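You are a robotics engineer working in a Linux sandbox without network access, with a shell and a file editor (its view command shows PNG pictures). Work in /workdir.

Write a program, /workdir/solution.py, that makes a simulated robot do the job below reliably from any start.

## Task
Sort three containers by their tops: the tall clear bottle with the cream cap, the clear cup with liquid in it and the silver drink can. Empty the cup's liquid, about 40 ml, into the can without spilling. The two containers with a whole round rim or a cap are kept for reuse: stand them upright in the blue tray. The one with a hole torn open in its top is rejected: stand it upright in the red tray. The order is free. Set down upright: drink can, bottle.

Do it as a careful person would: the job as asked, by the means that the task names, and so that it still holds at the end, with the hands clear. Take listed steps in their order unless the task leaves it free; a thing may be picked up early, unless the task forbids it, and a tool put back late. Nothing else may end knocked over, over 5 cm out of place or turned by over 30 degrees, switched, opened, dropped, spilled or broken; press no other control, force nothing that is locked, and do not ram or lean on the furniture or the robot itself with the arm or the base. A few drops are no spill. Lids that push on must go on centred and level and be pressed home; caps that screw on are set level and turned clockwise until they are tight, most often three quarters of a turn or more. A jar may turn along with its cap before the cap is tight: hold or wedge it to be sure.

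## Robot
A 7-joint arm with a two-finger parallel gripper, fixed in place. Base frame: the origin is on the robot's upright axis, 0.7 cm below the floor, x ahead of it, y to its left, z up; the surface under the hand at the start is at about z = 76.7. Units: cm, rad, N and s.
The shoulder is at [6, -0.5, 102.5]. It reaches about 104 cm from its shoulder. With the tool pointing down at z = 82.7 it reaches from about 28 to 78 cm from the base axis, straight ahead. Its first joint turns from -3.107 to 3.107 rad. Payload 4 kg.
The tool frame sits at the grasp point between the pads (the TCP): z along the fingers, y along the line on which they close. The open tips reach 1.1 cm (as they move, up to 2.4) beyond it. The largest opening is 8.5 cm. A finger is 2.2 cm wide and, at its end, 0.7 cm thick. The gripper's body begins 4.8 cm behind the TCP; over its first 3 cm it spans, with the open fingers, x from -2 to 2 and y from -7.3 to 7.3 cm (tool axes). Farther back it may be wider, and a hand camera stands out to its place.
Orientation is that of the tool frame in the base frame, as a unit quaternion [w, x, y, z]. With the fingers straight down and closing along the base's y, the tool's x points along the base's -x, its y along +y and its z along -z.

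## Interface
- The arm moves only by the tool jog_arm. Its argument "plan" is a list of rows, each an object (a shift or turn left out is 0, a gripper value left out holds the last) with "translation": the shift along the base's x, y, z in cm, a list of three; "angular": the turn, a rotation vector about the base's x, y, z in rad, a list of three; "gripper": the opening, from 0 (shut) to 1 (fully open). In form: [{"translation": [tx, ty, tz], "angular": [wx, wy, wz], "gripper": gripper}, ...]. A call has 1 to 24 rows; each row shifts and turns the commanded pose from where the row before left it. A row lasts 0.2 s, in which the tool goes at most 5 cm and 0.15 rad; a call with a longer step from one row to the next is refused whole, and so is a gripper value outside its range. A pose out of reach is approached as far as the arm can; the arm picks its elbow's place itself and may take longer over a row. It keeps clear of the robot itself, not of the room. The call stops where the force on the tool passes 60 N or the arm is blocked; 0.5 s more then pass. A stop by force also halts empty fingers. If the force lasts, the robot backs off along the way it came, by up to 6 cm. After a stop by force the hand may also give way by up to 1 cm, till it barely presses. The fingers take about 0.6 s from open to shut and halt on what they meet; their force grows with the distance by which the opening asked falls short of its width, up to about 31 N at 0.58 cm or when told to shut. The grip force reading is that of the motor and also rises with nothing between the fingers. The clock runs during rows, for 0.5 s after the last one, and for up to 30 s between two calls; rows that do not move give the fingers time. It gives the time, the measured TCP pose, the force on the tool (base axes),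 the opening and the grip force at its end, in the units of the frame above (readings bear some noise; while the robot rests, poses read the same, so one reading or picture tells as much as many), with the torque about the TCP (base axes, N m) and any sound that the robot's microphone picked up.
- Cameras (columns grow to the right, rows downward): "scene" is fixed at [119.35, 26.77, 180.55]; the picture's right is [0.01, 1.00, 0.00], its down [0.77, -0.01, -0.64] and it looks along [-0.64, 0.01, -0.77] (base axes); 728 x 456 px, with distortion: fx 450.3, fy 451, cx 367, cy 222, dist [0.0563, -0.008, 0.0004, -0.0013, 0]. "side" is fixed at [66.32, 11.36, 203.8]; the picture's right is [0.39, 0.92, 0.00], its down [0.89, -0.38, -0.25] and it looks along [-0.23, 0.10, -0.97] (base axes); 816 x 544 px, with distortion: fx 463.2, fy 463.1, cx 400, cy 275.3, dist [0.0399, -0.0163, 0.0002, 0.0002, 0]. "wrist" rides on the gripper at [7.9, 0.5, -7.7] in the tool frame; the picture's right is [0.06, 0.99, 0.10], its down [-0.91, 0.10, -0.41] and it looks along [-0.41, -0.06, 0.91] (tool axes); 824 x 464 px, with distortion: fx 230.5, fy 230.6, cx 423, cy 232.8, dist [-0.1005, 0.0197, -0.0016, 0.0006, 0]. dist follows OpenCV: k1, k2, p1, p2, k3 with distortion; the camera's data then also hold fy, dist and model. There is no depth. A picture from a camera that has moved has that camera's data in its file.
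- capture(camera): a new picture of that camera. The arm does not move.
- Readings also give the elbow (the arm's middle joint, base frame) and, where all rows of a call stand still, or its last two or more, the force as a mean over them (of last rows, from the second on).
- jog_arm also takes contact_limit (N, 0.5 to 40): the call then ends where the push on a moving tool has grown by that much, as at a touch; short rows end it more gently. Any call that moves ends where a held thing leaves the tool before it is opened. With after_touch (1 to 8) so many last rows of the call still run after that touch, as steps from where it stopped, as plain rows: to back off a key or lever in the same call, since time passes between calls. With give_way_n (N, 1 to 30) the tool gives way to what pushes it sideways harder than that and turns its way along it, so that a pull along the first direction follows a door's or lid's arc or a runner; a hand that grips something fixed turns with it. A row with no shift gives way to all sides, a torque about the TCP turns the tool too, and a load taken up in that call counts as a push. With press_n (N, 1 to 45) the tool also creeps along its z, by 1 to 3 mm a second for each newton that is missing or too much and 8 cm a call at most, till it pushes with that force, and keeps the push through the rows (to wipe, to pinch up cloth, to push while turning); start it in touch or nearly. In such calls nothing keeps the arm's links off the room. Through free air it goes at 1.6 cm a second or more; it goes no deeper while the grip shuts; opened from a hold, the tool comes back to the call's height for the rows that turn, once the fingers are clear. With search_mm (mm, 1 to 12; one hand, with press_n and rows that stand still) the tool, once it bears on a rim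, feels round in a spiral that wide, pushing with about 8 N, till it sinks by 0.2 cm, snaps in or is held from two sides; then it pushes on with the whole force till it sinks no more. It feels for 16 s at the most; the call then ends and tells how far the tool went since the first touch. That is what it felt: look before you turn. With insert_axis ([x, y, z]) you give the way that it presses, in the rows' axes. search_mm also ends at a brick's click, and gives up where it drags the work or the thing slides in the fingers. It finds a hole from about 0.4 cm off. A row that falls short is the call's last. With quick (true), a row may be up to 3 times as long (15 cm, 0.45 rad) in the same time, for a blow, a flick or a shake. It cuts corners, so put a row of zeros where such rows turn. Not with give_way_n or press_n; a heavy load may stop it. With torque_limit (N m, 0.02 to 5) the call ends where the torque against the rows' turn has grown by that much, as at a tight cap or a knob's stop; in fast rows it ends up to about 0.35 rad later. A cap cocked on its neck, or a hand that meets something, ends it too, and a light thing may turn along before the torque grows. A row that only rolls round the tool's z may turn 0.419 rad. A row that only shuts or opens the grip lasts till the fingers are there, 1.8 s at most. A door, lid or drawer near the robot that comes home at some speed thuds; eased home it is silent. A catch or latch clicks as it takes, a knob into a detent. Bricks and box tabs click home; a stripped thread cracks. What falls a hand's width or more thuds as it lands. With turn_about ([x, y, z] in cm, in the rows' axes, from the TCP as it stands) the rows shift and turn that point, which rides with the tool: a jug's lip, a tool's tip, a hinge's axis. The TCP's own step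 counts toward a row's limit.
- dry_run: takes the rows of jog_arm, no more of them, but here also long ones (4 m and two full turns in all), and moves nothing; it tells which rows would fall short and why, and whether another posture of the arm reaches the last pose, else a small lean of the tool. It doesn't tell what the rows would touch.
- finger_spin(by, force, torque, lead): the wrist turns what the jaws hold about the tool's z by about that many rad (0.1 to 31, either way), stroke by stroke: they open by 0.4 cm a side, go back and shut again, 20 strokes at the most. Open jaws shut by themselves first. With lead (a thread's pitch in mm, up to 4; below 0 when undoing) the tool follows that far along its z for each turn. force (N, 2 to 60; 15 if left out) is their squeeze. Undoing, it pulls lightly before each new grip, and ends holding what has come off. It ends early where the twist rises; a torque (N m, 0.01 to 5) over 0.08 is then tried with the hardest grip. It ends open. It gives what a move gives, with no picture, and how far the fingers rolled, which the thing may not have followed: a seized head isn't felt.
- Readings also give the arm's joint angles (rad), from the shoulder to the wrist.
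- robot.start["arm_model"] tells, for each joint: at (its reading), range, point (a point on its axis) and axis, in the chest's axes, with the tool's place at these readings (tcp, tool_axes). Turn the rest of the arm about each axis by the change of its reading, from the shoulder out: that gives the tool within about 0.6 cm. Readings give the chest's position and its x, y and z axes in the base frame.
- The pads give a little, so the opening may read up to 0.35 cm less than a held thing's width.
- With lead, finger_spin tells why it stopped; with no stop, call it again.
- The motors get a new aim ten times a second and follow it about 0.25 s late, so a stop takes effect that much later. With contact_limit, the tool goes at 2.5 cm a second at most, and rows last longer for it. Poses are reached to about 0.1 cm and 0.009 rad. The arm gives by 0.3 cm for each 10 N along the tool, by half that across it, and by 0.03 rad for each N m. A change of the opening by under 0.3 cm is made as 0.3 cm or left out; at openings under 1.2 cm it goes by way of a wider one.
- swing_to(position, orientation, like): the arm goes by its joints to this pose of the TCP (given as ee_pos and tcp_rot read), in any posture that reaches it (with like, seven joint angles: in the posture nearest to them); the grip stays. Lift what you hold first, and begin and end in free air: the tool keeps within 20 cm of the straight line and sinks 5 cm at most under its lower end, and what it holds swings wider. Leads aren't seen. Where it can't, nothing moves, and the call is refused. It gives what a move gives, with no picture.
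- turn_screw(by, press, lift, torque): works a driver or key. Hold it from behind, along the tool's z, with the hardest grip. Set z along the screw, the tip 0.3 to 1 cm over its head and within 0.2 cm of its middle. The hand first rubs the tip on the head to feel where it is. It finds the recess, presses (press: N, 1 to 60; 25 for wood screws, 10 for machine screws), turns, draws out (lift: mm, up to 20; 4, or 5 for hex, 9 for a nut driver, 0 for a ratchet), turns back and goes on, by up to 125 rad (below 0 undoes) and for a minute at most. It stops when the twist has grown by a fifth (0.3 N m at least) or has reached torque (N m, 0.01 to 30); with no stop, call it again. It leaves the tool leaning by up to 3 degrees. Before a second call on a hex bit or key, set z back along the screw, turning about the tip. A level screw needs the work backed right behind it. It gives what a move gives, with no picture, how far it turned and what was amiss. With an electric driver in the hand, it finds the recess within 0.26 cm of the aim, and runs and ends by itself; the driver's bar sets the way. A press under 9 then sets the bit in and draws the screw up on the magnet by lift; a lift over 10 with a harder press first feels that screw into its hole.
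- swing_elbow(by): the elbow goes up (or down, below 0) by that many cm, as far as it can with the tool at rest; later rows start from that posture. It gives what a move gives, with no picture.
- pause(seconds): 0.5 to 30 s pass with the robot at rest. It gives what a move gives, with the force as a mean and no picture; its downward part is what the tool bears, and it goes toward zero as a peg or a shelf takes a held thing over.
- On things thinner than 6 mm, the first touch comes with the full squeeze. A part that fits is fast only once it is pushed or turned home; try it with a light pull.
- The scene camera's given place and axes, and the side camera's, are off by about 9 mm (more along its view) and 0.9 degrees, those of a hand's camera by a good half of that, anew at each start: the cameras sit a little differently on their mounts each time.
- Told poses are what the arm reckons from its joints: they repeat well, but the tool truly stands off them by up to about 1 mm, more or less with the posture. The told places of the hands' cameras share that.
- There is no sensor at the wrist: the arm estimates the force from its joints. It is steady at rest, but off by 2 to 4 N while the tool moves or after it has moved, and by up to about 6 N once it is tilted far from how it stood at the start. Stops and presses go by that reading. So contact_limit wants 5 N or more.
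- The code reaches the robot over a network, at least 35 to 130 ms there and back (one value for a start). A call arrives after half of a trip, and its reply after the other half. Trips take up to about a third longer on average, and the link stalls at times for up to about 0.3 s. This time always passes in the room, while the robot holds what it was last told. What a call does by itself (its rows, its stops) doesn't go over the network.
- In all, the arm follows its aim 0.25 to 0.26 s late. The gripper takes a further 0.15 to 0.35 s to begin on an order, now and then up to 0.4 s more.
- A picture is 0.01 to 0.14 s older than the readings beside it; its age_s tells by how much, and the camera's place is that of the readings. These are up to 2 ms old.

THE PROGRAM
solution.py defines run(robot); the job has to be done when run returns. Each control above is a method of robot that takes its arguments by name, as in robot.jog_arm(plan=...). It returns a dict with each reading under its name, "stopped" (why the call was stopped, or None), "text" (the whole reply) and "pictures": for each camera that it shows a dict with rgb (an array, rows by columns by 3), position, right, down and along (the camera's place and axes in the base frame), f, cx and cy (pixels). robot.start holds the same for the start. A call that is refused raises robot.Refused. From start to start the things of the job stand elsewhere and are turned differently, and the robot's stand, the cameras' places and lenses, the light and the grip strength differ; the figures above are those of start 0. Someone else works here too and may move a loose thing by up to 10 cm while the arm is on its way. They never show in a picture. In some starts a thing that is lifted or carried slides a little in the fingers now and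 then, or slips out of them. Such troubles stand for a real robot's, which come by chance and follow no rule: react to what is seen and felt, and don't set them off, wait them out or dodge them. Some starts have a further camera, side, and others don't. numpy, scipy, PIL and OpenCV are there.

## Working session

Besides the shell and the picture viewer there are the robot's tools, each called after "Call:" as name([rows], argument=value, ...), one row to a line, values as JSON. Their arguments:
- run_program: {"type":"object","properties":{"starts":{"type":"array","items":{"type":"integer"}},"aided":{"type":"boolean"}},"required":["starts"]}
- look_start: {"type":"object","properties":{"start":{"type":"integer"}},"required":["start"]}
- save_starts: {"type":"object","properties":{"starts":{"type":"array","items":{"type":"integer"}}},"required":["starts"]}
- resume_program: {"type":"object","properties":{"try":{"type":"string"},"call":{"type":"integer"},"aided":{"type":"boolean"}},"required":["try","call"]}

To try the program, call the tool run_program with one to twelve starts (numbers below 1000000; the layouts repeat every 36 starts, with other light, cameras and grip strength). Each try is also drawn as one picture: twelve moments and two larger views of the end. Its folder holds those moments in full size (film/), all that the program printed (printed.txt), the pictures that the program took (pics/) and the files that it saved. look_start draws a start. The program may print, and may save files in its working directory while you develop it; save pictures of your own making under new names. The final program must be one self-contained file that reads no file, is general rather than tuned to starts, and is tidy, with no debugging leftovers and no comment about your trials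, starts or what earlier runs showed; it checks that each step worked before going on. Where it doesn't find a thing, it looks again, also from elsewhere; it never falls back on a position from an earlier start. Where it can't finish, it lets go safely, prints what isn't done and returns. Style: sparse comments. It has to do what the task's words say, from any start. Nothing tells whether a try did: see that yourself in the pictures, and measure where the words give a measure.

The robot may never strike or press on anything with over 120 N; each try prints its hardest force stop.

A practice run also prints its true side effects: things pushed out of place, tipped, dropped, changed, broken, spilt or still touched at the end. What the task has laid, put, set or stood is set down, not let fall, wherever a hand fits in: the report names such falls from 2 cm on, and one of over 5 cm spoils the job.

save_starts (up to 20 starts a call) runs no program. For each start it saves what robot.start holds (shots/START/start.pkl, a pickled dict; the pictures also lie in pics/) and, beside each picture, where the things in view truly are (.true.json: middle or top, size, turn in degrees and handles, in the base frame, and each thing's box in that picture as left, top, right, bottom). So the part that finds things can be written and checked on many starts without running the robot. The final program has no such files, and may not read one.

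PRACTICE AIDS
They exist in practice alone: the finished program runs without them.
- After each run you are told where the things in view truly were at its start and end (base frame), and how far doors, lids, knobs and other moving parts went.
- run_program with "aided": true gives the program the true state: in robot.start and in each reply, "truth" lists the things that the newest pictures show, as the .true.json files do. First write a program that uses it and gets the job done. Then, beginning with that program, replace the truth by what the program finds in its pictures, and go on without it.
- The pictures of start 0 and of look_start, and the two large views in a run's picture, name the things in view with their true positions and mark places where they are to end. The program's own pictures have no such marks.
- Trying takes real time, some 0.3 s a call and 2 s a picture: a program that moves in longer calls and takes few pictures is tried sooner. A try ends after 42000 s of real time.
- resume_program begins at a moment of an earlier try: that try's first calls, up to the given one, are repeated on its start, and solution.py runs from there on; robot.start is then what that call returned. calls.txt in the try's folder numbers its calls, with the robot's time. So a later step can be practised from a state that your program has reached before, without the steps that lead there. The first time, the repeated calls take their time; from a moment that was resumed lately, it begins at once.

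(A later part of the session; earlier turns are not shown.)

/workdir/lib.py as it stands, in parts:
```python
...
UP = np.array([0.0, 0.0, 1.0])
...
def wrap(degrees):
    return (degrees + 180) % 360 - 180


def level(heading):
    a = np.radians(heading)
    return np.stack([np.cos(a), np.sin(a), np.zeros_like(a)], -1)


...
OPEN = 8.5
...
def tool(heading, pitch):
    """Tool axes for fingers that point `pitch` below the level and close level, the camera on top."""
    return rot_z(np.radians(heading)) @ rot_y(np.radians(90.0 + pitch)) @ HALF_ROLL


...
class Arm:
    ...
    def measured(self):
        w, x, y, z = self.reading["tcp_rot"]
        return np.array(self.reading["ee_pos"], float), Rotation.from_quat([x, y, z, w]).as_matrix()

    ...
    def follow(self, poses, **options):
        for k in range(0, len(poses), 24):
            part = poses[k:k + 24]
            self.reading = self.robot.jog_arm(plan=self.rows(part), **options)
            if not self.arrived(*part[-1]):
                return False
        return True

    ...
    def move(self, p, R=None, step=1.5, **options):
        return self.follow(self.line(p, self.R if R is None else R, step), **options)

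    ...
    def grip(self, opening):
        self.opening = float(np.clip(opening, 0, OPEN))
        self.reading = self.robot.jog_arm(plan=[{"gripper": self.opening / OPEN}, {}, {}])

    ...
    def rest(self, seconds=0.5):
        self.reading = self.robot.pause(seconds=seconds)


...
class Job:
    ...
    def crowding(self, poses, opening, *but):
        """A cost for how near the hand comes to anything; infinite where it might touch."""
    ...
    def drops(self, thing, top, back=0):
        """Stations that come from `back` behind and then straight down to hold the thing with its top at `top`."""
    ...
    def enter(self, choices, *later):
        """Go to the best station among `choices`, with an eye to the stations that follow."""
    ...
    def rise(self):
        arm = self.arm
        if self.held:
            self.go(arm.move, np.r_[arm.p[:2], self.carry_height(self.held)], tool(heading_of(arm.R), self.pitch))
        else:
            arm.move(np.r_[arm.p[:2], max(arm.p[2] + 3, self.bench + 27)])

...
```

```bash
cd /workdir && cat > src/exp_can.py <<'EOF'


def run(robot):
    job=Job(robot);arm=job.arm
    N={'alcohol dipping cup':job.cup,'empty drink can':job.can,'alcohol bottle':job.bottle,'blue sorting tray':job.trays[0],'red sorting tray':job.trays[1]}
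    def tr(r,name='empty drink can'):
        for t in r['truth']:
            if t['name']==name: return t
    r0=robot.capture(camera='scene')
    for t in r0['truth']+robot.capture(camera='wrist')['truth']:
        o=N.get(t['name'])
        if o is not None:
            o.top=np.r_[t['centre'][:2],t['foot_top_z'][0]+o.height]
            if isinstance(o,Tray): o.heading=t['yaw']+90;job.bench=t['foot_top_z'][0]
    can=job.can;can.seat=(0.3,0,2.2)
    st=job.enter(job.drops(can,can.top))
    F=open('exp.txt','w')
    for k,dh in enumerate(range(-40,41,10)):
        t=tr(robot.capture(camera='wrist')) or tr(r0)
        can.top=np.r_[t['centre'][:2],can.top[2]]
        h=st.heading+dh
        low=can.top-2.2*UP-0.3*level(h)
        if not np.isfinite(job.crowding([(low,tool(h,st.pitch))],OPEN,can)): continue
        arm.move(low+8*UP,tool(h,st.pitch));arm.move(low,step=1)
        arm.grip(6.3)
        line=f"rel{wrap(h-t['yaw']):.0f}:"
        for o in np.arange(5.6,5.05,-0.1):
            arm.grip(o+0.31);arm.grip(o);a=arm.reading
            line+=f" {o:.1f}>{a['grip_width']}/{a['grip_force']}"+('S' if a['stopped'] else '')
            if a['stopped'] or a['grip_force']>=0.7: break
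            if o<5.45:
                arm.move(low+1*UP,step=.5);t=tr(robot.capture(camera='wrist'));line+=f"(up{t['foot_top_z'][0]-job.bench:.1f})";arm.move(low,step=.5)
        arm.move(low+1*UP,step=.5)
        r=robot.jog_arm(plan=[{'translation':[0,0,z]} for z in (2,-2,2,-2,2,-2,0)]);arm.rest(5)
        t=tr(robot.capture(camera='wrist'))
        line+=f" | {r['grip_width']}/{r['grip_force']} up{t['foot_top_z'][0]-job.bench:.1f} t{t['tilt']}"+('S' if r['stopped'] else '')
        arm.p,arm.R=arm.measured()
        ok=arm.follow([(low+z*UP,arm.R) for z in np.linspace(0.8,-0.8,12)],contact_limit=6)
        line+=f" press {arm.reading['ee_pos'][2]-low[2]:.2f} {'free' if ok else 'touch'} {arm.reading['grip_width']}/{arm.squeeze}"
        print(line,file=F,flush=True)
        arm.grip(6.2);arm.grip(OPEN);arm.move(low+8*UP)
    job.rise()
EOF
cat lib.py src/exp_can.py > solution.py; for s in 2 3 4 13; do grep -m1 -B3 "capture approach can" runs/010_start$s/log.txt | cut -c1-100; done; sed -n 114,122p runs/010_start13/calls.txt
```

```text
   # spot_thing ['cup[42.27, 20.23, 83.3]'] -> [42.26, 20.22, 83.3]
118 swing_to 289.4 [36.12, 7.94, 109.95] F [-2.8, -1.1, -2.3] g 8.53 0.0 q [1.24, -0.03, 0.43, 1.86,
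   # enter [] -> station turn -70 pitch 58 cost 0.46 q[1.26, -0.01, 0.45, 1.85, 0.56, 1.45, -1.88]
121 capture approach can
   # spot_thing ['cup[45.56, 30.09, 82.57]'] -> [45.44, 30.13, 82.57]
125 swing_to 293.6 [42.86, 9.61, 109.19] F [-1.1, 1.7, 0.0] g 8.48 0.1 q [1.2, -0.01, 0.52, 1.87, 0.
   # enter [] -> station turn -50 pitch 58 cost 0.35 q[1.13, 0.01, 0.45, 1.86, 0.58, 1.18, -1.5]
128 capture approach can
   # spot_thing ['cup[51.26, 30.2, 82.54]'] -> [51.34, 30.22, 82.54]
118 swing_to 291.9 [32.48, 13.24, 109.15] F [-0.2, -1.2, 0.5] g 8.52 0.1 q [1.04, 0.02, 0.04, 1.84, 
   # enter [] -> station turn -80 pitch 58 cost 0.40 q[1.01, 0.03, 0.0, 1.84, 0.52, 1.51, -2.03]
121 capture approach can
   # spot_thing ['cup[27.6, -31.54, 83.02]'] -> [27.61, -31.48, 83.02]
116 swing_to 270.8 [8.83, -33.57, 109.65] F [1.1, 1.7, 0.7] g 8.53 0.0 q [-1.97, 0.04, 0.02, 1.81, -
   # enter [] -> station turn 70 pitch 58 cost 0.26 q[-1.99, 0.04, 0.0, 1.81, -0.56, 1.41, 1.85]
119 capture approach can
114 268.5 s pause
115 268.5 s capture
116 270.8 s swing_to
117 270.8 s dry_run
118 271.8 s pause
119 271.9 s capture
120 278.6 s jog_arm
121 279.7 s pause
122 279.7 s capture
```

Call:
resume_program(try="010_start2", call=118, aided=true)

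```text
start 2: the program ran to its end; ended at 580 s after 178 calls; force stops 0; side effects: none; picture: runs/014_start2/film.png
truly, at the start (base frame, cm): alcohol dipping cup middle [34.5, -13.5, 79.9], turned 73.0 degrees; empty drink can middle [36.3, 7.8, 84.2], turned 103.0 degrees; blue sorting tray middle [37.8, 21.2, 78.9], turned -103.0 degrees; red sorting tray middle [41.6, 43.7, 78.9], turned 5.0 degrees; alcohol bottle middle [85.5, 8.7, 86.5], turned -162.0 degrees; grey heating plate plug middle [54.2, 11.7, 80.0], turned -6.0 degrees; grey USB plug middle [62.0, 10.9, 84.1], turned -6.0 degrees; white charging lead middle [60.0, 2.3, 81.0]
truly, at the end (base frame, cm): alcohol dipping cup middle [42.3, 20.2, 80.3], turned 139.0 degrees; empty drink can middle [36.5, 7.9, 84.2], turned 101.0 degrees; blue sorting tray middle [37.8, 21.2, 78.9], turned -103.0 degrees; red sorting tray middle [41.6, 43.7, 78.9], turned 5.0 degrees; alcohol bottle middle [85.5, 8.7, 86.5], turned -162.0 degrees; grey heating plate plug middle [54.2, 11.7, 80.0], turned -6.0 degrees; grey USB plug middle [62.0, 10.9, 84.1], turned -6.0 degrees; power strip switch middle [58.3, 11.2, 79.8], turned to -11.0 degrees (shut -11.0, open 11.0); white charging lead middle [60.0, 2.3, 81.0]; white phone charger middle [62.0, 10.9, 81.1], turned -6.0 degrees; yellow power strip middle [59.8, 11.1, 78.3], turned -6.0 degrees; black iron plug middle [65.5, 10.5, 80.0], turned -6.0 degrees; grey heating plate cord middle [51.9, -14.6, 77.6]; white charging plug middle [59.8, -11.0, 77.3], turned 81.0 degrees; blue test phone middle [59.0, -18.7, 77.3], turned 84.0 degrees
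truly, parts that move: heating plate switch turns from -11 (shut) to 11 (open) degrees: -11 at the start, -11 to -11 on the way, -11 at the end; power strip switch turns from -11 (shut) to 11 (open) degrees: -11 at the start, -11 to -11 on the way, -11 at the end; pliers handle turns from 0 (shut) to 32 (open) degrees: 0 at the start, 0 to 0 on the way, 0 at the end; tweezer leaf turns from 0 (shut) to 4 (open) degrees: -0 at the start, -0 to -0 on the way, -0 at the end; soldering iron switch turns from -11 (shut) to 11 (open) degrees: -11 at the start, -11 to -11 on the way, -11 at the end; parts scale tare button slides from 0 (shut) to 2 (open) mm: -0 at the start, -0 to -0 on the way, -0 at the end
```

Call:
resume_program(try="010_start3", call=125, aided=true)

```text
start 3: the program ran to its end; ended at 606 s after 182 calls; force stops 0; side effects: none; picture: runs/015_start3/film.png
truly, at the start (base frame, cm): alcohol dipping cup middle [41.6, 1.2, 79.2], turned 148.0 degrees; empty drink can middle [42.7, 9.9, 83.5], turned 122.0 degrees; blue sorting tray middle [41.0, 29.6, 78.2], turned 96.0 degrees; red sorting tray middle [27.9, 50.7, 78.2], turned 8.0 degrees; alcohol bottle middle [83.4, 15.2, 85.8], turned -155.0 degrees
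truly, at the end (base frame, cm): alcohol dipping cup middle [45.5, 30.2, 79.6], turned 82.0 degrees; empty drink can middle [42.7, 9.8, 83.5], turned 123.0 degrees; blue sorting tray middle [41.0, 29.6, 78.2], turned 96.0 degrees; red sorting tray middle [27.9, 50.7, 78.2], turned 8.0 degrees; alcohol bottle middle [83.4, 15.2, 85.8], turned -155.0 degrees; grey heating plate plug middle [51.9, 14.3, 79.4], turned 1.0 degrees; grey USB plug middle [59.7, 14.5, 83.5], turned 1.0 degrees; power strip switch middle [56.0, 14.4, 79.1], turned to -11.0 degrees (shut -11.0, open 11.0); white charging lead middle [58.8, 5.7, 80.3]; white phone charger middle [59.7, 14.5, 80.5], turned 1.0 degrees; yellow power strip middle [57.5, 14.4, 77.6], turned 1.0 degrees; black iron plug middle [63.3, 14.5, 79.4], turned 1.0 degrees; grey heating plate cord middle [52.9, -12.1, 77.0]; white charging plug middle [60.3, -7.5, 76.6], turned 88.0 degrees; dark green phone board middle [72.1, 14.4, 77.5], turned -89.0 degrees; blue test phone middle [60.5, -15.2, 76.6], turned 91.0 degrees
truly, parts that move: heating plate switch turns from -11 (shut) to 11 (open) degrees: -11 at the start, -11 to -11 on the way, -11 at the end; power strip switch turns from -11 (shut) to 11 (open) degrees: -11 at the start, -11 to -11 on the way, -11 at the end; pliers handle turns from 0 (shut) to 32 (open) degrees: 0 at the start, 0 to 0 on the way, 0 at the end; tweezer leaf turns from 0 (shut) to 4 (open) degrees: -0 at the start, -0 to -0 on the way, -0 at the end; soldering iron switch turns from -11 (shut) to 11 (open) degrees: -11 at the start, -11 to -11 on the way, -11 at the end
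```

Call:
resume_program(try="010_start4", call=118, aided=true)

```text
start 4: the program ran to its end; ended at 627 s after 217 calls; force stops 0; side effects: none; picture: runs/016_start4/film.png
truly, at the start (base frame, cm): alcohol dipping cup middle [40.0, -6.8, 79.2], turned -45.0 degrees; empty drink can middle [32.6, 13.2, 83.4], turned -148.0 degrees; blue sorting tray middle [46.7, 29.8, 78.1], turned 95.0 degrees; red sorting tray middle [37.4, 56.7, 78.1], turned -125.0 degrees; alcohol bottle middle [85.7, 18.6, 85.7], turned -155.0 degrees
truly, at the end (base frame, cm): alcohol dipping cup middle [51.4, 30.3, 79.6], turned 25.0 degrees; empty drink can middle [32.9, 13.4, 83.4], turned -147.0 degrees; blue sorting tray middle [46.7, 29.8, 78.1], turned 95.0 degrees; red sorting tray middle [37.4, 56.7, 78.1], turned -125.0 degrees; alcohol bottle middle [85.7, 18.6, 85.7], turned -155.0 degrees; grey heating plate plug middle [54.3, 18.1, 79.3], turned 1.0 degrees; power strip switch middle [58.4, 18.1, 79.0], turned to -11.0 degrees (shut -11.0, open 11.0); grey USB plug middle [62.1, 18.1, 83.4], turned 1.0 degrees; white charging lead middle [61.0, 9.3, 80.3]; white phone charger middle [62.1, 18.1, 80.4], turned 1.0 degrees; yellow power strip middle [59.9, 18.1, 77.5], turned 1.0 degrees; black iron plug middle [65.7, 18.2, 79.3], turned 1.0 degrees; grey heating plate cord middle [55.0, -8.3, 76.9]; white charging plug middle [62.4, -3.8, 76.5], turned 88.0 degrees
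truly, parts that move: heating plate switch turns from -11 (shut) to 11 (open) degrees: -11 at the start, -11 to -11 on the way, -11 at the end; power strip switch turns from -11 (shut) to 11 (open) degrees: -11 at the start, -11 to -11 on the way, -11 at the end; pliers handle turns from 0 (shut) to 32 (open) degrees: -0 at the start, -0 to -0 on the way, -0 at the end; tweezer leaf turns from 0 (shut) to 4 (open) degrees: -0 at the start, -0 to -0 on the way, -0 at the end; soldering iron switch turns from -11 (shut) to 11 (open) degrees: -11 at the start, -11 to -11 on the way, -11 at the end; parts scale tare button slides from 0 (shut) to 2 (open) mm: -0 at the start, -0 to -0 on the way, -0 at the end
```

Call:
run_program(starts=[0], aided=true)

```text
start 0: the program ran to its end; ended at 408 s after 276 calls; force stops 0; side effects: drink can broken; picture: runs/017_start0/film.png
truly, at the start (base frame, cm): alcohol dipping cup middle [38.8, -4.4, 79.7], turned -113.0 degrees; empty drink can middle [30.3, 12.0, 84.0], turned 58.0 degrees; blue sorting tray middle [39.7, 37.9, 78.7], turned -9.0 degrees; red sorting tray middle [30.7, 69.4, 78.7], turned 176.0 degrees; alcohol bottle middle [86.7, 24.3, 86.3], turned -157.0 degrees
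truly, at the end (base frame, cm): alcohol dipping cup middle [38.8, -4.4, 79.7], turned -113.0 degrees; empty drink can middle [30.8, 12.4, 84.0], turned 65.0 degrees; blue sorting tray middle [39.7, 37.9, 78.7], turned -9.0 degrees; red sorting tray middle [30.7, 69.4, 78.7], turned 176.0 degrees; alcohol bottle middle [86.7, 24.3, 86.3], turned -157.0 degrees; grey heating plate plug middle [55.2, 24.6, 79.8], turned -1.0 degrees; grey heating plate cord middle [55.2, -1.8, 77.4]; white charging lead middle [62.5, 15.6, 81.0]; power strip switch middle [59.3, 24.5, 79.6], turned to -11.0 degrees (shut -11.0, open 11.0); grey USB plug middle [63.0, 24.5, 84.0], turned -1.0 degrees; white phone charger middle [63.0, 24.5, 80.9], turned -1.0 degrees; yellow power strip middle [60.8, 24.5, 78.1], turned -1.0 degrees; white charging plug middle [62.7, 2.5, 77.1], turned 84.0 degrees; black iron plug middle [66.6, 24.4, 79.8], turned -1.0 degrees
truly, parts that move: power strip switch turns from -11 (shut) to 11 (open) degrees: -11 at the start, -11 to -11 on the way, -11 at the end
```

```bash
cd /workdir && for d in runs/01[4-7]*; do echo == $d; cat $d/exp.txt; done
```

```text
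== runs/014_start2
rel161: 5.6>5.64/0.0 5.5>5.58/0.0 5.4>5.44/1.0 | 5.44/0.5 up1.0 t0 press -0.30 touch 5.44/0.5
rel170: 5.6>5.64/0.0 5.5>5.58/0.1 5.4>5.44/1.2 | 5.44/0.9 up1.0 t0 press -0.83 free 5.47/2.1
rel-179: 5.6>5.64/0.1 5.5>5.51/0.1 5.4>5.44/0.0(up0.0) 5.3>5.37/0.9 | 5.37/0.4 up1.0 t0 press -0.75 free 5.37/1.1
rel-169: 5.6>5.64/0.1 5.5>5.51/0.2 5.4>5.47/1.4 | 5.47/1.5 up1.1 t0 press -0.37 touch 5.47/1.8
rel-159: 5.6>5.64/0.3 5.5>5.51/0.0 5.4>5.44/0.5(up0.0) 5.3>5.37/2.1 | 5.37/2.1 up1.0 t0 press -0.26 touch 5.37/2.0
rel-147: 5.6>5.64/0.7 | 5.64/0.1 up0.0 t0 press -0.86 free 5.64/0.1
rel-137: 5.6>5.64/0.0 5.5>5.51/0.1 5.4>5.44/1.5 | 5.44/0.9 up1.0 t0 press -0.85 free 5.44/2.0
rel-126: 5.6>5.64/0.1 5.5>5.51/0.1 5.4>5.41/0.0(up0.0) 5.3>5.37/1.9 | 5.37/1.4 up0.9 t0 press -0.21 touch 5.37/1.6
rel-117: 5.6>5.64/0.0 5.5>5.51/0.0 5.4>5.44/1.6 | 5.44/1.9 up0.9 t0 press 0.19 touch 5.44/1.7
== runs/015_start3
rel163: 5.6>5.61/0.0 5.5>5.48/0.1 5.4>5.44/1.0 | 5.44/1.6 up1.0 t0 press -0.55 touch 5.44/1.6
rel173: 5.6>5.65/0.1 5.5>5.52/0.0 5.4>5.44/0.7 | 5.44/0.6 up1.0 t0 press -0.90 free 5.44/0.2
rel-174: 5.6>5.65/0.0 5.5>5.52/0.1 5.4>5.44/0.0(up0.0) 5.3>5.4/1.9 | 5.4/2.5 up1.0 t0 press -0.76 free 5.4/2.1
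rel-166: 5.6>5.61/0.0 5.5>5.48/0.0 5.4>5.44/1.9 | 5.44/2.3 up1.0 t0 press -0.68 free 5.48/3.1
rel-156: 5.6>5.65/0.0 5.5>5.52/0.1 5.4>5.44/0.1(up0.0) 5.3>5.35/0.8 | 5.35/1.1 up1.0 t0 press -0.84 free 5.35/1.6
rel-145: 5.6>5.65/0.1 5.5>5.52/0.0 5.4>5.48/1.5 | 5.48/0.8 up1.0 t0 press -0.80 free 5.48/1.8
rel-136: 5.6>5.65/0.1 5.5>5.52/0.0 5.4>5.48/1.1 | 5.44/0.9 up0.9 t0 press -0.75 free 5.48/0.7
rel-125: 5.6>5.65/0.0 5.5>5.52/0.0 5.4>5.44/0.2(up0.0) 5.3>5.35/1.5 | 5.35/1.3 up1.0 t0 press -0.82 free 5.35/1.6
rel-117: 5.6>5.65/0.0 5.5>5.52/0.0 5.4>5.48/1.1 | 5.48/0.8 up1.0 t0 press -0.79 free 5.48/2.1
== runs/016_start4
rel54: 5.6>5.64/0.2 5.5>5.53/0.0 5.4>5.44/0.3(up0.0) 5.3>5.36/0.3(up1.1) 5.2>5.17/6.1 | 5.17/5.9 up1.0 t0 press 0.00 touch 5.17/7.2
rel64: 5.6>5.59/0.1 5.5>5.53/0.0 5.4>5.41/0.0(up0.0) 5.3>5.36/1.3 | 5.36/0.9 up1.0 t0 press -0.20 touch 5.36/0.9
rel74: 5.6>5.64/0.0 5.5>5.53/0.1 5.4>5.44/0.1(up0.0) 5.3>5.32/0.4(up0.0) 5.2>5.24/1.2 | 5.24/0.8 up1.0 t1 press -0.26 touch 5.24/1.0
rel84: 5.6>5.64/0.0 5.5>5.56/0.4 5.4>5.44/0.6(up0.0) 5.3>5.36/1.1 | 5.36/0.8 up1.0 t1 press -0.69 touch 5.36/0.7
rel94: 5.6>5.64/0.1 5.5>5.53/0.0 5.4>5.44/0.4(up0.0) 5.3>5.36/0.9 | 5.36/1.2 up1.0 t1 press -0.53 touch 5.36/1.2
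rel104: 5.6>5.64/0.1 5.5>5.53/0.4 5.4>5.44/0.3(up0.0) 5.3>5.36/0.1(up1.0) 5.2>5.29/1.5 | 5.29/1.2 up1.0 t1 press -0.59 touch 5.29/1.9
rel114: 5.6>5.64/0.0 5.5>5.53/0.1 5.4>5.44/1.3 | 5.44/1.1 up0.9 t0 press -0.29 touch 5.44/0.9
rel124: 5.6>5.64/0.0 5.5>5.53/0.1 5.4>5.44/0.5(up0.0) 5.3>5.36/1.1 | 5.36/1.5 up1.0 t0 press -0.32 touch 5.36/1.1
rel134: 5.6>5.64/0.1 5.5>5.53/0.0 5.4>5.44/1.0 | 5.44/0.5 up1.0 t0 press -0.76 free 5.44/1.4
== runs/017_start0
rel-152: 5.6>5.63/0.0 5.5>5.52/0.2 5.4>5.43/0.0(up0.0) 5.3>5.37/1.2 | 5.37/0.7 up1.0 t0 press -0.81 free 5.37/1.4
rel-144: 5.6>5.63/0.1 5.5>5.52/0.0 5.4>5.48/0.6(up1.0) 5.3>5.68/0.0S | 5.28/0.1 up0.0 t0 press -0.84 free 5.28/0.2
rel-134: 5.6>5.61/0.1 5.5>5.48/0.1 5.4>5.39/0.1(up0.0) 5.3>5.28/0.1(up0.0) 5.2>5.19/0.1(up0.0) 5.1>5.08/0.1(up0.0) | 5.08/0.1 up0.0 t0 press -0.85 free 5.08/0.1
rel-123: 5.6>5.63/0.0 5.5>5.52/0.0 5.4>5.43/0.1(up0.0) 5.3>5.32/0.2(up0.0) 5.2>5.24/0.1(up0.0) 5.1>5.13/0.1(up0.0) | 5.13/0.0 up0.0 t0 press -0.84 free 5.13/0.0
rel-115: 5.6>5.63/0.0 5.5>5.52/0.0 5.4>5.43/0.0(up0.0) 5.3>5.32/0.1(up0.0) 5.2>5.24/0.0(up0.0) 5.1>5.17/0.9 | 5.17/1.2 up1.0 t0 press -0.81 free 5.19/1.5
rel-105: 5.6>5.63/0.0 5.5>5.52/0.0 5.4>5.43/0.1(up0.0) 5.3>5.32/0.1(up0.0) 5.2>5.24/0.1(up0.0) 5.1>5.13/0.1(up0.0) | 5.13/0.0 up0.0 t0 press -0.82 free 5.17/1.2
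rel-95: 5.6>5.63/0.1 5.5>5.52/0.0 5.4>5.43/0.0(up0.0) 5.3>5.32/0.0(up0.0) 5.2>5.28/1.6 | 5.28/0.9 up1.0 t0 press -0.87 free 5.28/1.3
rel-88: 5.6>5.63/0.1 5.5>5.52/0.0 5.4>5.43/0.0(up0.0) 5.3>5.37/0.7 | 5.37/0.5 up1.0 t0 press -0.81 free 5.37/0.9
rel-78: 5.6>5.63/0.1 5.5>5.52/0.0 5.4>5.43/0.1(up0.0) 5.3>5.32/0.0(up0.0) 5.2>5.28/0.0(up0.1) 5.1>5.08/0.0S | 5.08/0.1 up0.0 t0 press 0.20 touch 5.08/0.1
```

```bash
cd /workdir && grep -n "Thing(" src/aided_job.py; for s in 1 36 39 4 2 3 8 13 5 7 18 30; do echo -n "== $s: "; f=runs/009_start$s/log.txt; python3 - $f <<'EOF'
import sys,re
L=open(sys.argv[1]).read().split('\n')
for n in ('cup','can','bottle'):
  i=[k for k,l in enumerate(L) if 'capture at '+n in l][0]
  out=[];t0=None
  for l in L[i+1:i+5]:
    m=re.search(r'jog_arm ([\d.]+) .* g ([\d.]+) ([\d.]+)',l)
    if m:
        if t0: out.append(f"{m[2]}/{m[3]}({float(m[1])-t0:.1f})")
        t0=float(m[1])
  print(n,' '.join(out),end=' | ')
print()
EOF
done
```

```text
9:        self.cup = Thing("cup", 3.45, 3.5, 6.0, 2.4, 6.8, (48, 40, 56))
10:        self.can = Thing("can", 2.6, 2.9, 14.5, 3.2, 5.7, (58, 35, 45, 72, 88))
11:        self.bottle = Thing("bottle", 1.6, 3.4, 18.1, 1.2, 3.2, (45, 15, 25, 35, 55, 70), 1.2)
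== 1: cup 6.75/23.3(1.8) 6.75/61.8(1.6) 6.75/61.6(1.8) | can 5.44/2.7(1.6) 5.09/16.9(2.0) 5.09/16.7(1.8) | bottle 3.2/13.4(1.4) 3.2/75.9(1.6) 3.2/76.5(1.8) | 
== 36: cup 6.8/18.0(1.3) 6.8/61.5(1.4) 6.8/61.7(1.9) | can 5.43/0.6(1.4) 4.69/11.0(1.5) 4.69/10.3(1.8) | bottle 3.17/17.4(1.7) 3.17/61.9(1.6) 3.17/62.4(1.8) | 
== 39: cup 6.79/16.1(1.5) 6.79/51.9(1.4) 6.79/51.7(1.8) | can 5.45/0.7(1.4) 5.33/30.7(1.5) 5.33/30.4(1.8) | bottle 3.19/16.1(1.6) 3.19/52.0(1.2) 3.19/51.9(1.8) | 
== 4: cup 6.77/12.4(1.5) 6.8/68.9(1.8) 6.8/69.2(1.8) | can 5.44/0.9(1.9) 4.76/10.5(1.6) 4.76/10.2(1.8) | bottle 3.2/20.1(1.6) 3.2/70.6(1.6) 3.16/70.2(1.7) | 
== 2: cup 6.83/25.6(1.5) 6.83/82.9(1.6) 6.83/83.2(1.7) | can 5.44/1.3(1.3) 4.73/3.5(1.6) 4.73/2.9(1.7) | bottle 3.2/22.9(1.7) 3.2/82.7(1.6) 3.2/82.8(1.7) | 
== 3: cup 6.8/18.4(1.8) 6.8/39.7(1.4) 6.8/39.0(1.8) | can 5.44/1.1(1.5) 4.91/7.1(2.1) 4.91/6.8(1.8) | bottle 3.19/18.4(1.6) 3.19/38.6(1.4) 3.19/39.6(1.8) | 
== 8: cup 6.8/19.9(1.8) 6.8/34.5(1.1) 6.8/33.6(1.8) | can 5.48/1.5(1.6) 5.08/8.2(1.5) 5.08/8.4(1.8) | bottle 3.19/20.1(2.3) 3.19/34.1(1.2) 3.19/34.1(1.7) | 
== 13: cup 6.77/18.1(1.4) 6.8/61.5(1.5) 6.8/61.6(1.7) | can 5.47/4.6(1.3) 5.0/14.6(2.0) 5.0/15.0(1.8) | bottle 3.16/15.3(1.5) 3.16/61.0(1.6) 3.16/61.3(1.7) | 
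== 5: cup 6.75/17.3(1.5) 6.75/17.3(1.2) 6.75/17.4(1.7) | can 5.47/0.7(1.5) 5.41/14.3(1.4) 5.41/14.5(1.7) | bottle 3.17/17.9(1.8) 3.17/25.6(1.1) 3.17/25.6(1.8) | 
== 7: cup 6.76/17.7(1.8) 6.76/18.4(1.2) 6.76/18.3(1.8) | can 5.48/2.1(1.6) 5.39/14.3(1.6) 5.39/14.9(1.8) | bottle 3.19/18.4(1.4) 3.19/24.0(1.2) 3.19/24.4(1.7) | 
== 18: cup 6.79/17.7(1.5) 6.79/36.0(1.6) 6.79/35.7(1.8) | can 5.52/3.2(1.3) 5.47/21.2(1.9) 5.47/21.7(1.7) | bottle 3.19/17.0(1.7) 3.19/35.7(1.6) 3.19/34.6(1.8) | 
== 30: cup 6.73/16.6(1.8) 6.76/62.3(1.6) 6.76/62.1(1.7) | can 5.47/2.8(1.5) 4.83/0.1(2.2) 4.83/0.1(1.7) | bottle 3.15/18.4(1.6) 3.15/60.2(1.5) 3.15/60.4(1.9) | 
```

```bash
cd /workdir && python3 - <<'EOF'
s=open('src/exp_can.py').read()
i=s.index("    can=job.can;")
s=s[:i]+'''    can=job.can;can.seat=(-1.5,0,3.5);can.pitches=(15,22,30)
    st=job.enter(job.drops(can,can.top))
    F=open('exp.txt','w')
    for k,ahead in enumerate((-2.0,-2.5,-1.5,-3,-1.0)):
        t=tr(robot.capture(camera='wrist')) or tr(r0)
        can.top=np.r_[t['centre'][:2],can.top[2]]
        h=st.heading
        low=can.top-3.5*UP-ahead*level(h)
        arm.move(low+8*UP,tool(h,st.pitch));ok=arm.move(low,step=1,contact_limit=8)
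        arm.grip(6.8)
        line=f"p{st.pitch} a{ahead} {ok}:"
        for o in np.arange(6.2,4.55,-0.1):
            arm.grip(o+0.31);arm.grip(o);a=arm.reading
            if a['grip_force']>0.2 or a['stopped'] or o<5.55: line+=f" {o:.1f}>{a['grip_width']}/{a['grip_force']}"+('S' if a['stopped'] else '')
            if a['stopped'] or a['grip_force']>=3 or a['grip_width']-o>0.085 and a['grip_force']>1: break
        arm.move(low+1*UP,step=.5)
        r=robot.jog_arm(plan=[{'translation':[0,0,z]} for z in (2,-2,2,-2,2,-2,0)]);arm.rest(5)
        t=tr(robot.capture(camera='wrist'))
        line+=f" | {r['grip_width']}/{r['grip_force']} up{t['foot_top_z'][0]-job.bench:.1f} t{t['tilt']} a{(np.array(t['centre'])-low)@level(h):.1f}"+('S' if r['stopped'] else '')
        arm.p,arm.R=arm.measured()
        ok=arm.follow([(low+z*UP,arm.R) for z in np.linspace(0.8,-0.8,12)],contact_limit=6)
        line+=f" press {arm.reading['ee_pos'][2]-low[2]:.2f} {'free' if ok else 'touch'} {arm.reading['grip_width']}/{arm.squeeze}"
        print(line,file=F,flush=True)
        arm.grip(6.2);arm.grip(OPEN);arm.move(low+8*UP)
    job.rise()
'''
open('src/exp_can2.py','w').write(s)
EOF
cat lib.py src/exp_can2.py > solution.py
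```

```text
(no output)
```

Call:
run_program(starts=[0,5,39], aided=true)

```text
start 0: the program ran to its end; ended at 326 s after 218 calls; force stops 0; side effects: drink can broken; picture: runs/018_start0/film.png
truly, at the start (base frame, cm): alcohol dipping cup middle [38.8, -4.4, 79.7], turned -113.0 degrees; empty drink can middle [30.3, 12.0, 84.0], turned 58.0 degrees; blue sorting tray middle [39.7, 37.9, 78.7], turned -9.0 degrees; red sorting tray middle [30.7, 69.4, 78.7], turned 176.0 degrees; alcohol bottle middle [86.7, 24.3, 86.3], turned -157.0 degrees
truly, at the end (base frame, cm): alcohol dipping cup middle [38.8, -4.4, 79.7], turned -113.0 degrees; empty drink can middle [32.1, 9.7, 84.0], turned 64.0 degrees; blue sorting tray middle [39.7, 37.9, 78.7], turned -9.0 degrees; red sorting tray middle [30.7, 69.4, 78.7], turned 176.0 degrees; alcohol bottle middle [86.7, 24.3, 86.3], turned -157.0 degrees; grey heating plate plug middle [55.2, 24.6, 79.8], turned -1.0 degrees; grey heating plate cord middle [55.2, -1.8, 77.4]; white charging lead middle [62.5, 15.6, 81.0]; power strip switch middle [59.3, 24.5, 79.6], turned to -11.0 degrees (shut -11.0, open 11.0); grey USB plug middle [63.0, 24.5, 84.0], turned -1.0 degrees; white charging plug middle [62.7, 2.5, 77.1], turned 84.0 degrees; white phone charger middle [63.0, 24.5, 80.9], turned -1.0 degrees; yellow power strip middle [60.8, 24.5, 78.1], turned -1.0 degrees; blue test phone middle [62.6, -5.2, 77.1], turned 89.0 degrees; brown power strip cord middle [52.5, -19.5, 77.3]; black iron plug middle [66.6, 24.4, 79.8], turned -1.0 degrees
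truly, parts that move: power strip switch turns from -11 (shut) to 11 (open) degrees: -11 at the start, -11 to -11 on the way, -11 at the end

start 5: the program ran to its end; ended at 252 s after 170 calls; force stops 0; side effects: none; picture: runs/018_start5/film.png
truly, at the start (base frame, cm): alcohol dipping cup middle [40.1, -5.9, 79.2], turned -31.0 degrees; empty drink can middle [34.2, 9.8, 83.5], turned 53.0 degrees; blue sorting tray middle [44.4, 30.5, 78.2], turned 103.0 degrees; red sorting tray middle [29.4, 60.5, 78.2], turned -52.0 degrees; alcohol bottle middle [85.6, 18.5, 85.8], turned -152.0 degrees
truly, at the end (base frame, cm): alcohol dipping cup middle [40.1, -5.9, 79.2], turned -31.0 degrees; empty drink can middle [34.5, 10.7, 83.5], turned 49.0 degrees; blue sorting tray middle [44.4, 30.5, 78.2], turned 103.0 degrees; red sorting tray middle [29.4, 60.5, 78.2], turned -52.0 degrees; alcohol bottle middle [85.6, 18.5, 85.8], turned -152.0 degrees; grey heating plate plug middle [54.3, 16.1, 79.3], turned 4.0 degrees; grey USB plug middle [62.1, 16.7, 83.5], turned 4.0 degrees; power strip switch middle [58.4, 16.4, 79.1], turned to -11.0 degrees (shut -11.0, open 11.0); white charging lead middle [61.6, 7.8, 80.3]; white phone charger middle [62.1, 16.7, 80.4], turned 4.0 degrees; yellow power strip middle [59.9, 16.5, 77.6], turned 4.0 degrees; black iron plug middle [65.7, 16.9, 79.3], turned 4.0 degrees; grey heating plate cord middle [56.5, -10.2, 76.9]; white charging plug middle [63.7, -5.2, 76.6], turned 91.0 degrees
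truly, parts that move: power strip switch turns from -11 (shut) to 11 (open) degrees: -11 at the start, -11 to -11 on the way, -11 at the end

start 39: the program ran to its end; ended at 263 s after 161 calls; force stops 0; side effects: none; picture: runs/018_start39/film.png
truly, at the start (base frame, cm): alcohol dipping cup middle [41.6, 1.2, 79.2], turned 148.0 degrees; empty drink can middle [42.7, 9.9, 83.5], turned 122.0 degrees; blue sorting tray middle [41.0, 29.6, 78.2], turned 96.0 degrees; red sorting tray middle [27.9, 50.7, 78.2], turned 8.0 degrees; alcohol bottle middle [83.4, 15.2, 85.8], turned -155.0 degrees; grey heating plate plug middle [51.9, 14.3, 79.4], turned 1.0 degrees; grey USB plug middle [59.7, 14.5, 83.5], turned 1.0 degrees
truly, at the end (base frame, cm): alcohol dipping cup middle [41.6, 1.2, 79.2], turned 148.0 degrees; empty drink can middle [44.3, 7.9, 83.5], turned 123.0 degrees; blue sorting tray middle [41.0, 29.6, 78.2], turned 96.0 degrees; red sorting tray middle [27.9, 50.7, 78.2], turned 8.0 degrees; alcohol bottle middle [83.4, 15.2, 85.8], turned -155.0 degrees; grey heating plate plug middle [51.9, 14.3, 79.4], turned 1.0 degrees; grey USB plug middle [59.7, 14.5, 83.5], turned 1.0 degrees; white charging lead middle [58.8, 5.7, 80.3]; power strip switch middle [56.0, 14.4, 79.1], turned to -11.0 degrees (shut -11.0, open 11.0); white phone charger middle [59.7, 14.5, 80.5], turned 1.0 degrees; yellow power strip middle [57.5, 14.4, 77.6], turned 1.0 degrees; black iron plug middle [63.3, 14.5, 79.4], turned 1.0 degrees; grey heating plate cord middle [52.9, -12.1, 77.0]; white charging plug middle [60.3, -7.5, 76.6], turned 88.0 degrees; dark green phone board middle [72.1, 14.4, 77.5], turned -89.0 degrees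; blue test phone middle [60.5, -15.2, 76.6], turned 91.0 degrees
truly, parts that move: power strip switch turns from -11 (shut) to 11 (open) degrees: -11 at the start, -11 to -11 on the way, -11 at the end
```

```bash
cd /workdir && for d in runs/018*; do echo == $d; cat $d/exp.txt; done
```

```text
== runs/018_start0
p15 a-2.0 True: 5.5>5.52/0.2 5.4>5.43/0.1 5.3>5.37/1.0 5.2>6.16/0.0S | 5.17/0.1 up0.0 t0 a-1.6 press -0.90 free 5.17/0.0
p15 a-2.5 False: 5.5>5.57/0.0 5.4>5.43/0.1 5.3>5.37/0.0 5.2>5.24/0.0 5.1>5.24/0.0 5.0>4.95/0.1 4.9>4.95/0.1 4.8>4.95/0.0 4.7>4.8/4.4 | 4.84/3.0 up0.0 t0 a-2.1 press 2.22 touch 4.84/4.1
p15 a-1.5 True: 5.5>5.48/0.1 5.4>5.39/0.1 5.3>5.28/0.0 5.2>5.19/0.0 5.1>5.08/0.1 5.0>4.99/0.1 4.9>4.95/1.1 4.8>4.8/0.1S | 4.8/0.0 up0.0 t0 a-1.4 press -0.87 free 4.8/0.0
p15 a-3 False: 5.5>5.52/0.2 5.4>5.43/0.2 5.3>5.32/0.0 5.2>5.24/0.0 5.1>5.13/0.0 5.0>5.04/0.1 4.9>4.93/0.1 4.8>4.8/0.0 4.7>4.73/0.1 4.6>4.64/0.4 | 4.6/0.0 up0.0 t0 a-1.1 press -0.84 free 4.64/0.0
p15 a-1.0 True: 5.5>5.52/0.0 5.4>5.43/0.1 5.3>5.32/0.0 5.2>5.24/0.0 5.1>5.13/0.0 5.0>5.04/0.3 4.9>4.93/0.1 4.8>4.84/0.1 4.7>4.73/0.1 4.6>4.64/0.2 | 4.64/0.1 up0.0 t0 a-1.0 press -0.87 free 4.64/0.0
== runs/018_start39
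p15 a-2.0 True: 5.5>5.52/0.0 5.4>5.4/0.2 5.3>5.4/2.3 | 5.4/1.9 up1.0 t0 a-1.6 press -0.82 free 5.4/2.9
p15 a-2.5 False: 5.5>5.57/0.0 5.4>5.45/0.1 5.3>5.4/2.5 | 5.4/3.2 up-0.5 t1 a-2.3 press 2.48 touch 5.35/0.0
p15 a-1.5 True: 5.5>5.52/0.1 5.4>5.45/0.1 5.3>5.4/2.1 | 5.4/1.5 up1.0 t0 a-1.5 press -0.82 free 5.4/2.5
p15 a-3 False: 5.6>5.64/0.3 5.5>5.59/2.3 | 5.59/2.6 up-0.3 t1 a-2.4 press 2.86 touch 5.57/0.3
p15 a-1.0 True: 5.5>5.52/0.0 5.4>5.45/0.1 5.3>5.4/2.4 | 5.4/2.3 up1.0 t0 a-1.0 press -0.82 free 5.45/2.5
== runs/018_start5
p15 a-2.0 True: 5.5>5.5/0.1 5.4>5.41/0.0 5.3>5.38/0.6 5.2>5.31/0.7 5.1>5.31/3.7 | 5.31/3.4 up0.9 t2 a-1.8 press -0.05 touch 5.31/3.7
p15 a-2.5 False: 5.5>5.5/0.1 5.4>5.44/0.3 5.3>5.38/0.3 5.2>5.31/3.4 | 5.18/0.7 up0.0 t1 a-1.8 press 2.10 touch 5.25/1.3
p15 a-1.5 True: 5.5>5.5/0.1 5.4>5.41/0.0 5.3>5.38/1.0 5.2>5.31/1.8 | 5.31/1.5 up1.0 t0 a-1.4 press -0.08 touch 5.31/1.7
p15 a-3 False: 6.0>6.02/0.6 5.9>5.95/1.2 5.8>5.95/2.2 | 5.92/1.9 up-0.5 t1 a-2.8 press 2.78 touch 5.82/0.1
p15 a-1.0 True: 5.5>5.5/0.1 5.4>5.44/0.0 5.3>5.31/0.0 5.2>5.25/0.5 5.1>5.25/3.9 | 5.25/3.2 up0.9 t1 a-1.0 press -0.31 touch 5.25/3.0
```

```bash
cd /workdir && cat plantest.py
```

```text
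import json,pickle,time
from ds import *
class Fake:
    def __init__(s,st): s.start=st
for tw in(0,14,-14):
  o=[]
  for way,out,height,turn,pitch in SURVEY:
    R=tool(way+tw+turn,pitch);p=np.r_[(SHOULDER+out*level(way+tw))[:2],76+height]-R@CAMERA
    b=hand_balls(OPEN);o.append((round(float(min([s.cost for s in stations([(p,R)],0,0,0)],default=99)),1),int(((p+b[:,:3]@R.T)[:,2]-b[:,3]).min())))
  print(o)
for i in range(36):
    st=pickle.load(open(f'shots/{i}/start.pkl','rb'));J=Job(Fake(st))
    S=[dict(truth=json.load(open(f'shots/{i}/pics/000_{c}.true.json'))['things']) for c in st['pictures']]
    for o in J.things+J.trays: o.top=top(S,o)
    for o in J.trays: o.heading=true(S,o.name)['yaw']+90;J.bench=o.top[2]-4
    J.hole=1.27*level(true(S,'can')['yaw']-90)
    q=np.array([0,0,0,1.7,0,1,0.]);out=[];t=time.time()
    def d(s): return f"({wrap(s.heading-bearing(s.poses[-1][0])):.0f},{s.pitch},{s.cost:.1f}{'' if s.joints[0][5]>0 else '-'})"
    for th in J.things:
        S=[J.drops(th,th.top)]+([J.pours()] if th is J.cup else [])+[J.places(th)]
        out.append(th.name+('' if J.outlooks(th) else ' NOLOOK'));laden=False
        while S:
            r=rank(q,S,laden)
            if not r: out.append('NONE %s'%[len(x) for x in S]);break
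            s=r[0];out.append(d(s));q=s.joints[0];laden=True;S=[[x for x in y if x.pitch==s.pitch] for y in S[1:]]
        else:
            J.held,J.pitch=th,s.pitch
            if not rank(q,[J.outlooks(th.tray)],True): out.append('NOTRAYLOOK')
            J.held=J.pitch=None
            th.top=s.poses[-1][0]+rot_z(np.radians(s.heading))@th.seat
            if not J.outlooks(th): out.append('NOCHECK')
    print(i,*out,round(time.time()-t,1))
```

```bash
cd /workdir && sed -e '5,10d' -e 's/J=Job(Fake(st))/J=Job(Fake(st));J.things=J.can,J.cup,J.bottle;J.can.seat=(.3,0,2.4);J.can.pitches=(45,58,35,25,70)/' -e 's/^    print(i,\*out/    print(i,round(norm((J.can.top-SHOULDER)[:2])),*out/' plantest.py > pt2.py && python3 pt2.py | cut -c1-200
```

```text
0 74 can (81,45,0.8) (50,45,0.3) cup NONE [240, 0, 387] bottle (10,45,0.4) (20,45,0.3) 1.0
1 66 can (-81,45,0.8) (-40,45,0.2) cup NONE [222, 0, 367] bottle (-30,45,0.2) (-50,45,0.3) 1.0
2 56 can (71,45,0.4) (40,45,0.3) cup (79,56,0.8) (92,56,1.7) (89,56,2.0) bottle (30,45,0.1) (60,45,0.8) 1.0
3 55 can (60,45,0.3) (40,45,0.3) cup (-79,48,0.5) (-81,48,2.2) (-60,48,0.9) bottle (-30,45,0.1) (-50,45,0.4) 1.0
4 65 can (81,45,0.6) (50,45,0.2) cup NONE [254, 0, 374] bottle (20,45,0.2) (20,45,0.3) 1.1
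5 65 can (81,45,0.6) (50,45,0.2) cup NONE [258, 0, 353] bottle (20,45,0.2) (20,45,0.3) 1.1
6 76 can (70,45,0.3) (40,45,0.3) cup NONE [266, 0, 412] bottle (20,45,0.1) (20,45,0.2) 1.1
7 72 can (-91,45,1.4) (-50,45,0.2) cup NONE [252, 0, 393] bottle (-30,45,0.2) (-40,45,0.3) 1.1
8 55 can (-81,45,0.6) (-40,45,0.3) cup (-89,56,1.0) (-81,56,2.6) (-40,56,2.1) bottle (-20,45,0.3) (-60,45,0.8) 1.0
9 61 can (-70,45,0.4) (-40,45,0.2) cup (-79,48,0.5) (-81,48,3.6) (-60,48,1.0) bottle (-20,45,0.2) (-50,45,0.5) 1.0
10 67 can (70,45,0.4) (40,45,0.2) cup NONE [134, 0, 296] bottle (30,45,0.2) (50,45,0.6) 1.1
11 66 can (81,45,0.6) (50,45,0.2) cup NONE [278, 0, 379] bottle (10,45,0.4) (20,45,0.3) 1.0
12 59 can (-71,45,0.5) (-40,45,0.2) cup (-89,56,0.9) (-92,56,2.7) (-50,56,1.6) bottle (30,45,0.1) (60,45,0.9) 1.0
13 59 can (-70,45,0.3) (-40,45,0.2) cup (-99,48,1.0) (-81,48,2.3) (-79,48,1.1) bottle (-30,45,0.3) (-50,45,0.6) 1.0
14 76 can (60,45,0.2) (40,45,0.3) cup NONE [203, 0, 363] bottle (20,45,0.2) (20,45,0.3) 1.0
15 63 can (81,45,0.8) (40,45,0.2) cup (-79,48,0.5) (-82,48,2.9) (-50,48,1.0) bottle (-20,45,0.2) (-50,45,0.3) 1.0
16 69 can (-71,45,0.5) (-30,45,0.2) cup NONE [212, 0, 329] bottle (-40,45,0.1) (-50,45,0.3) 1.1
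17 54 can (81,45,1.0-) (50,45,0.3-) cup (-79,48,0.6) (-81,48,2.1) (-60,48,0.8) bottle (-30,45,0.1) (-50,45,0.4) 1.0
18 62 can (81,45,0.9-) (50,45,0.2-) cup (-89,40,1.0) (-82,40,3.3) (-69,40,1.5) bottle (-30,45,0.2) (-50,45,0.4) 0.9
19 59 can (70,45,0.3) (40,45,0.2) cup (-79,48,0.5) (-82,48,2.0) (-60,48,1.4) bottle (20,45,0.2-) (50,45,0.6-) 1.0
20 66 can (-81,45,0.9) (-40,45,0.2) cup NONE [222, 0, 196] bottle (-20,45,0.2) (-50,45,0.5) 1.0
21 61 can (-70,45,0.3) (-40,45,0.2) cup (-89,40,1.0) (-83,40,1.5) (30,40,1.3-) bottle (30,45,0.1-) (50,45,0.4-) 1.0
22 72 can (-60,45,0.3) (-30,45,0.3) cup NONE [184, 0, 226] bottle (-20,45,0.2) (-60,45,0.9) 1.0
23 69 can (70,45,0.4) (40,45,0.2) cup NONE [346, 0, 409] bottle (30,35,0.7) (50,35,0.7) 1.1
24 64 can (-70,45,0.3) (-40,45,0.2) cup (109,48,1.4) (82,48,4.4) (79,48,1.3) bottle (20,45,0.5) (50,45,0.6) 1.0
25 65 can (-70,45,0.3) (-40,45,0.2) cup NONE [264, 0, 324] bottle (-30,35,0.7) (-50,35,0.7) 1.1
26 70 can (81,45,0.7) (50,45,0.2) cup NONE [324, 0, 400] bottle (10,45,0.3) (20,45,0.3) 1.0
27 73 can (-60,45,0.2) (-40,45,0.2) cup NONE [224, 0, 432] bottle (-10,45,0.3) (-20,45,0.3) 1.1
28 77 can (60,45,0.2) (40,45,0.3) cup NONE [290, 0, 416] bottle (20,35,0.5) (20,35,0.7) 1.1
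29 66 can (-81,45,0.9) (-40,45,0.2) cup NONE [326, 0, 343] bottle (-10,45,0.4) (-20,45,0.3) 1.0
30 81 can (-81,45,0.5) (-30,45,0.4) cup NONE [220, 0, 397] bottle (0,45,0.6) (-10,45,0.3) 1.0
31 67 can (70,45,0.3) (40,45,0.2) cup NONE [324, 0, 391] bottle (20,45,0.3) (40,45,0.3) 1.1
32 62 can (-60,45,0.2) (-40,45,0.2) cup (89,48,0.8) (83,48,2.6) (10,48,1.3) bottle (20,35,0.5) (50,35,0.7) 1.0
33 72 can (70,45,0.3) (40,45,0.2) cup NONE [154, 0, 305] bottle (30,45,0.2) (50,45,0.4) 1.1
34 75 can (81,45,0.8) (40,45,0.3) cup NONE [194, 0, 367] bottle (20,45,0.1) (20,45,0.2) 1.0
35 71 can (-91,45,1.3) (-50,45,0.2) cup NONE [202, 0, 324] bottle (-30,45,0.2) (-30,45,0.3) 1.0
```

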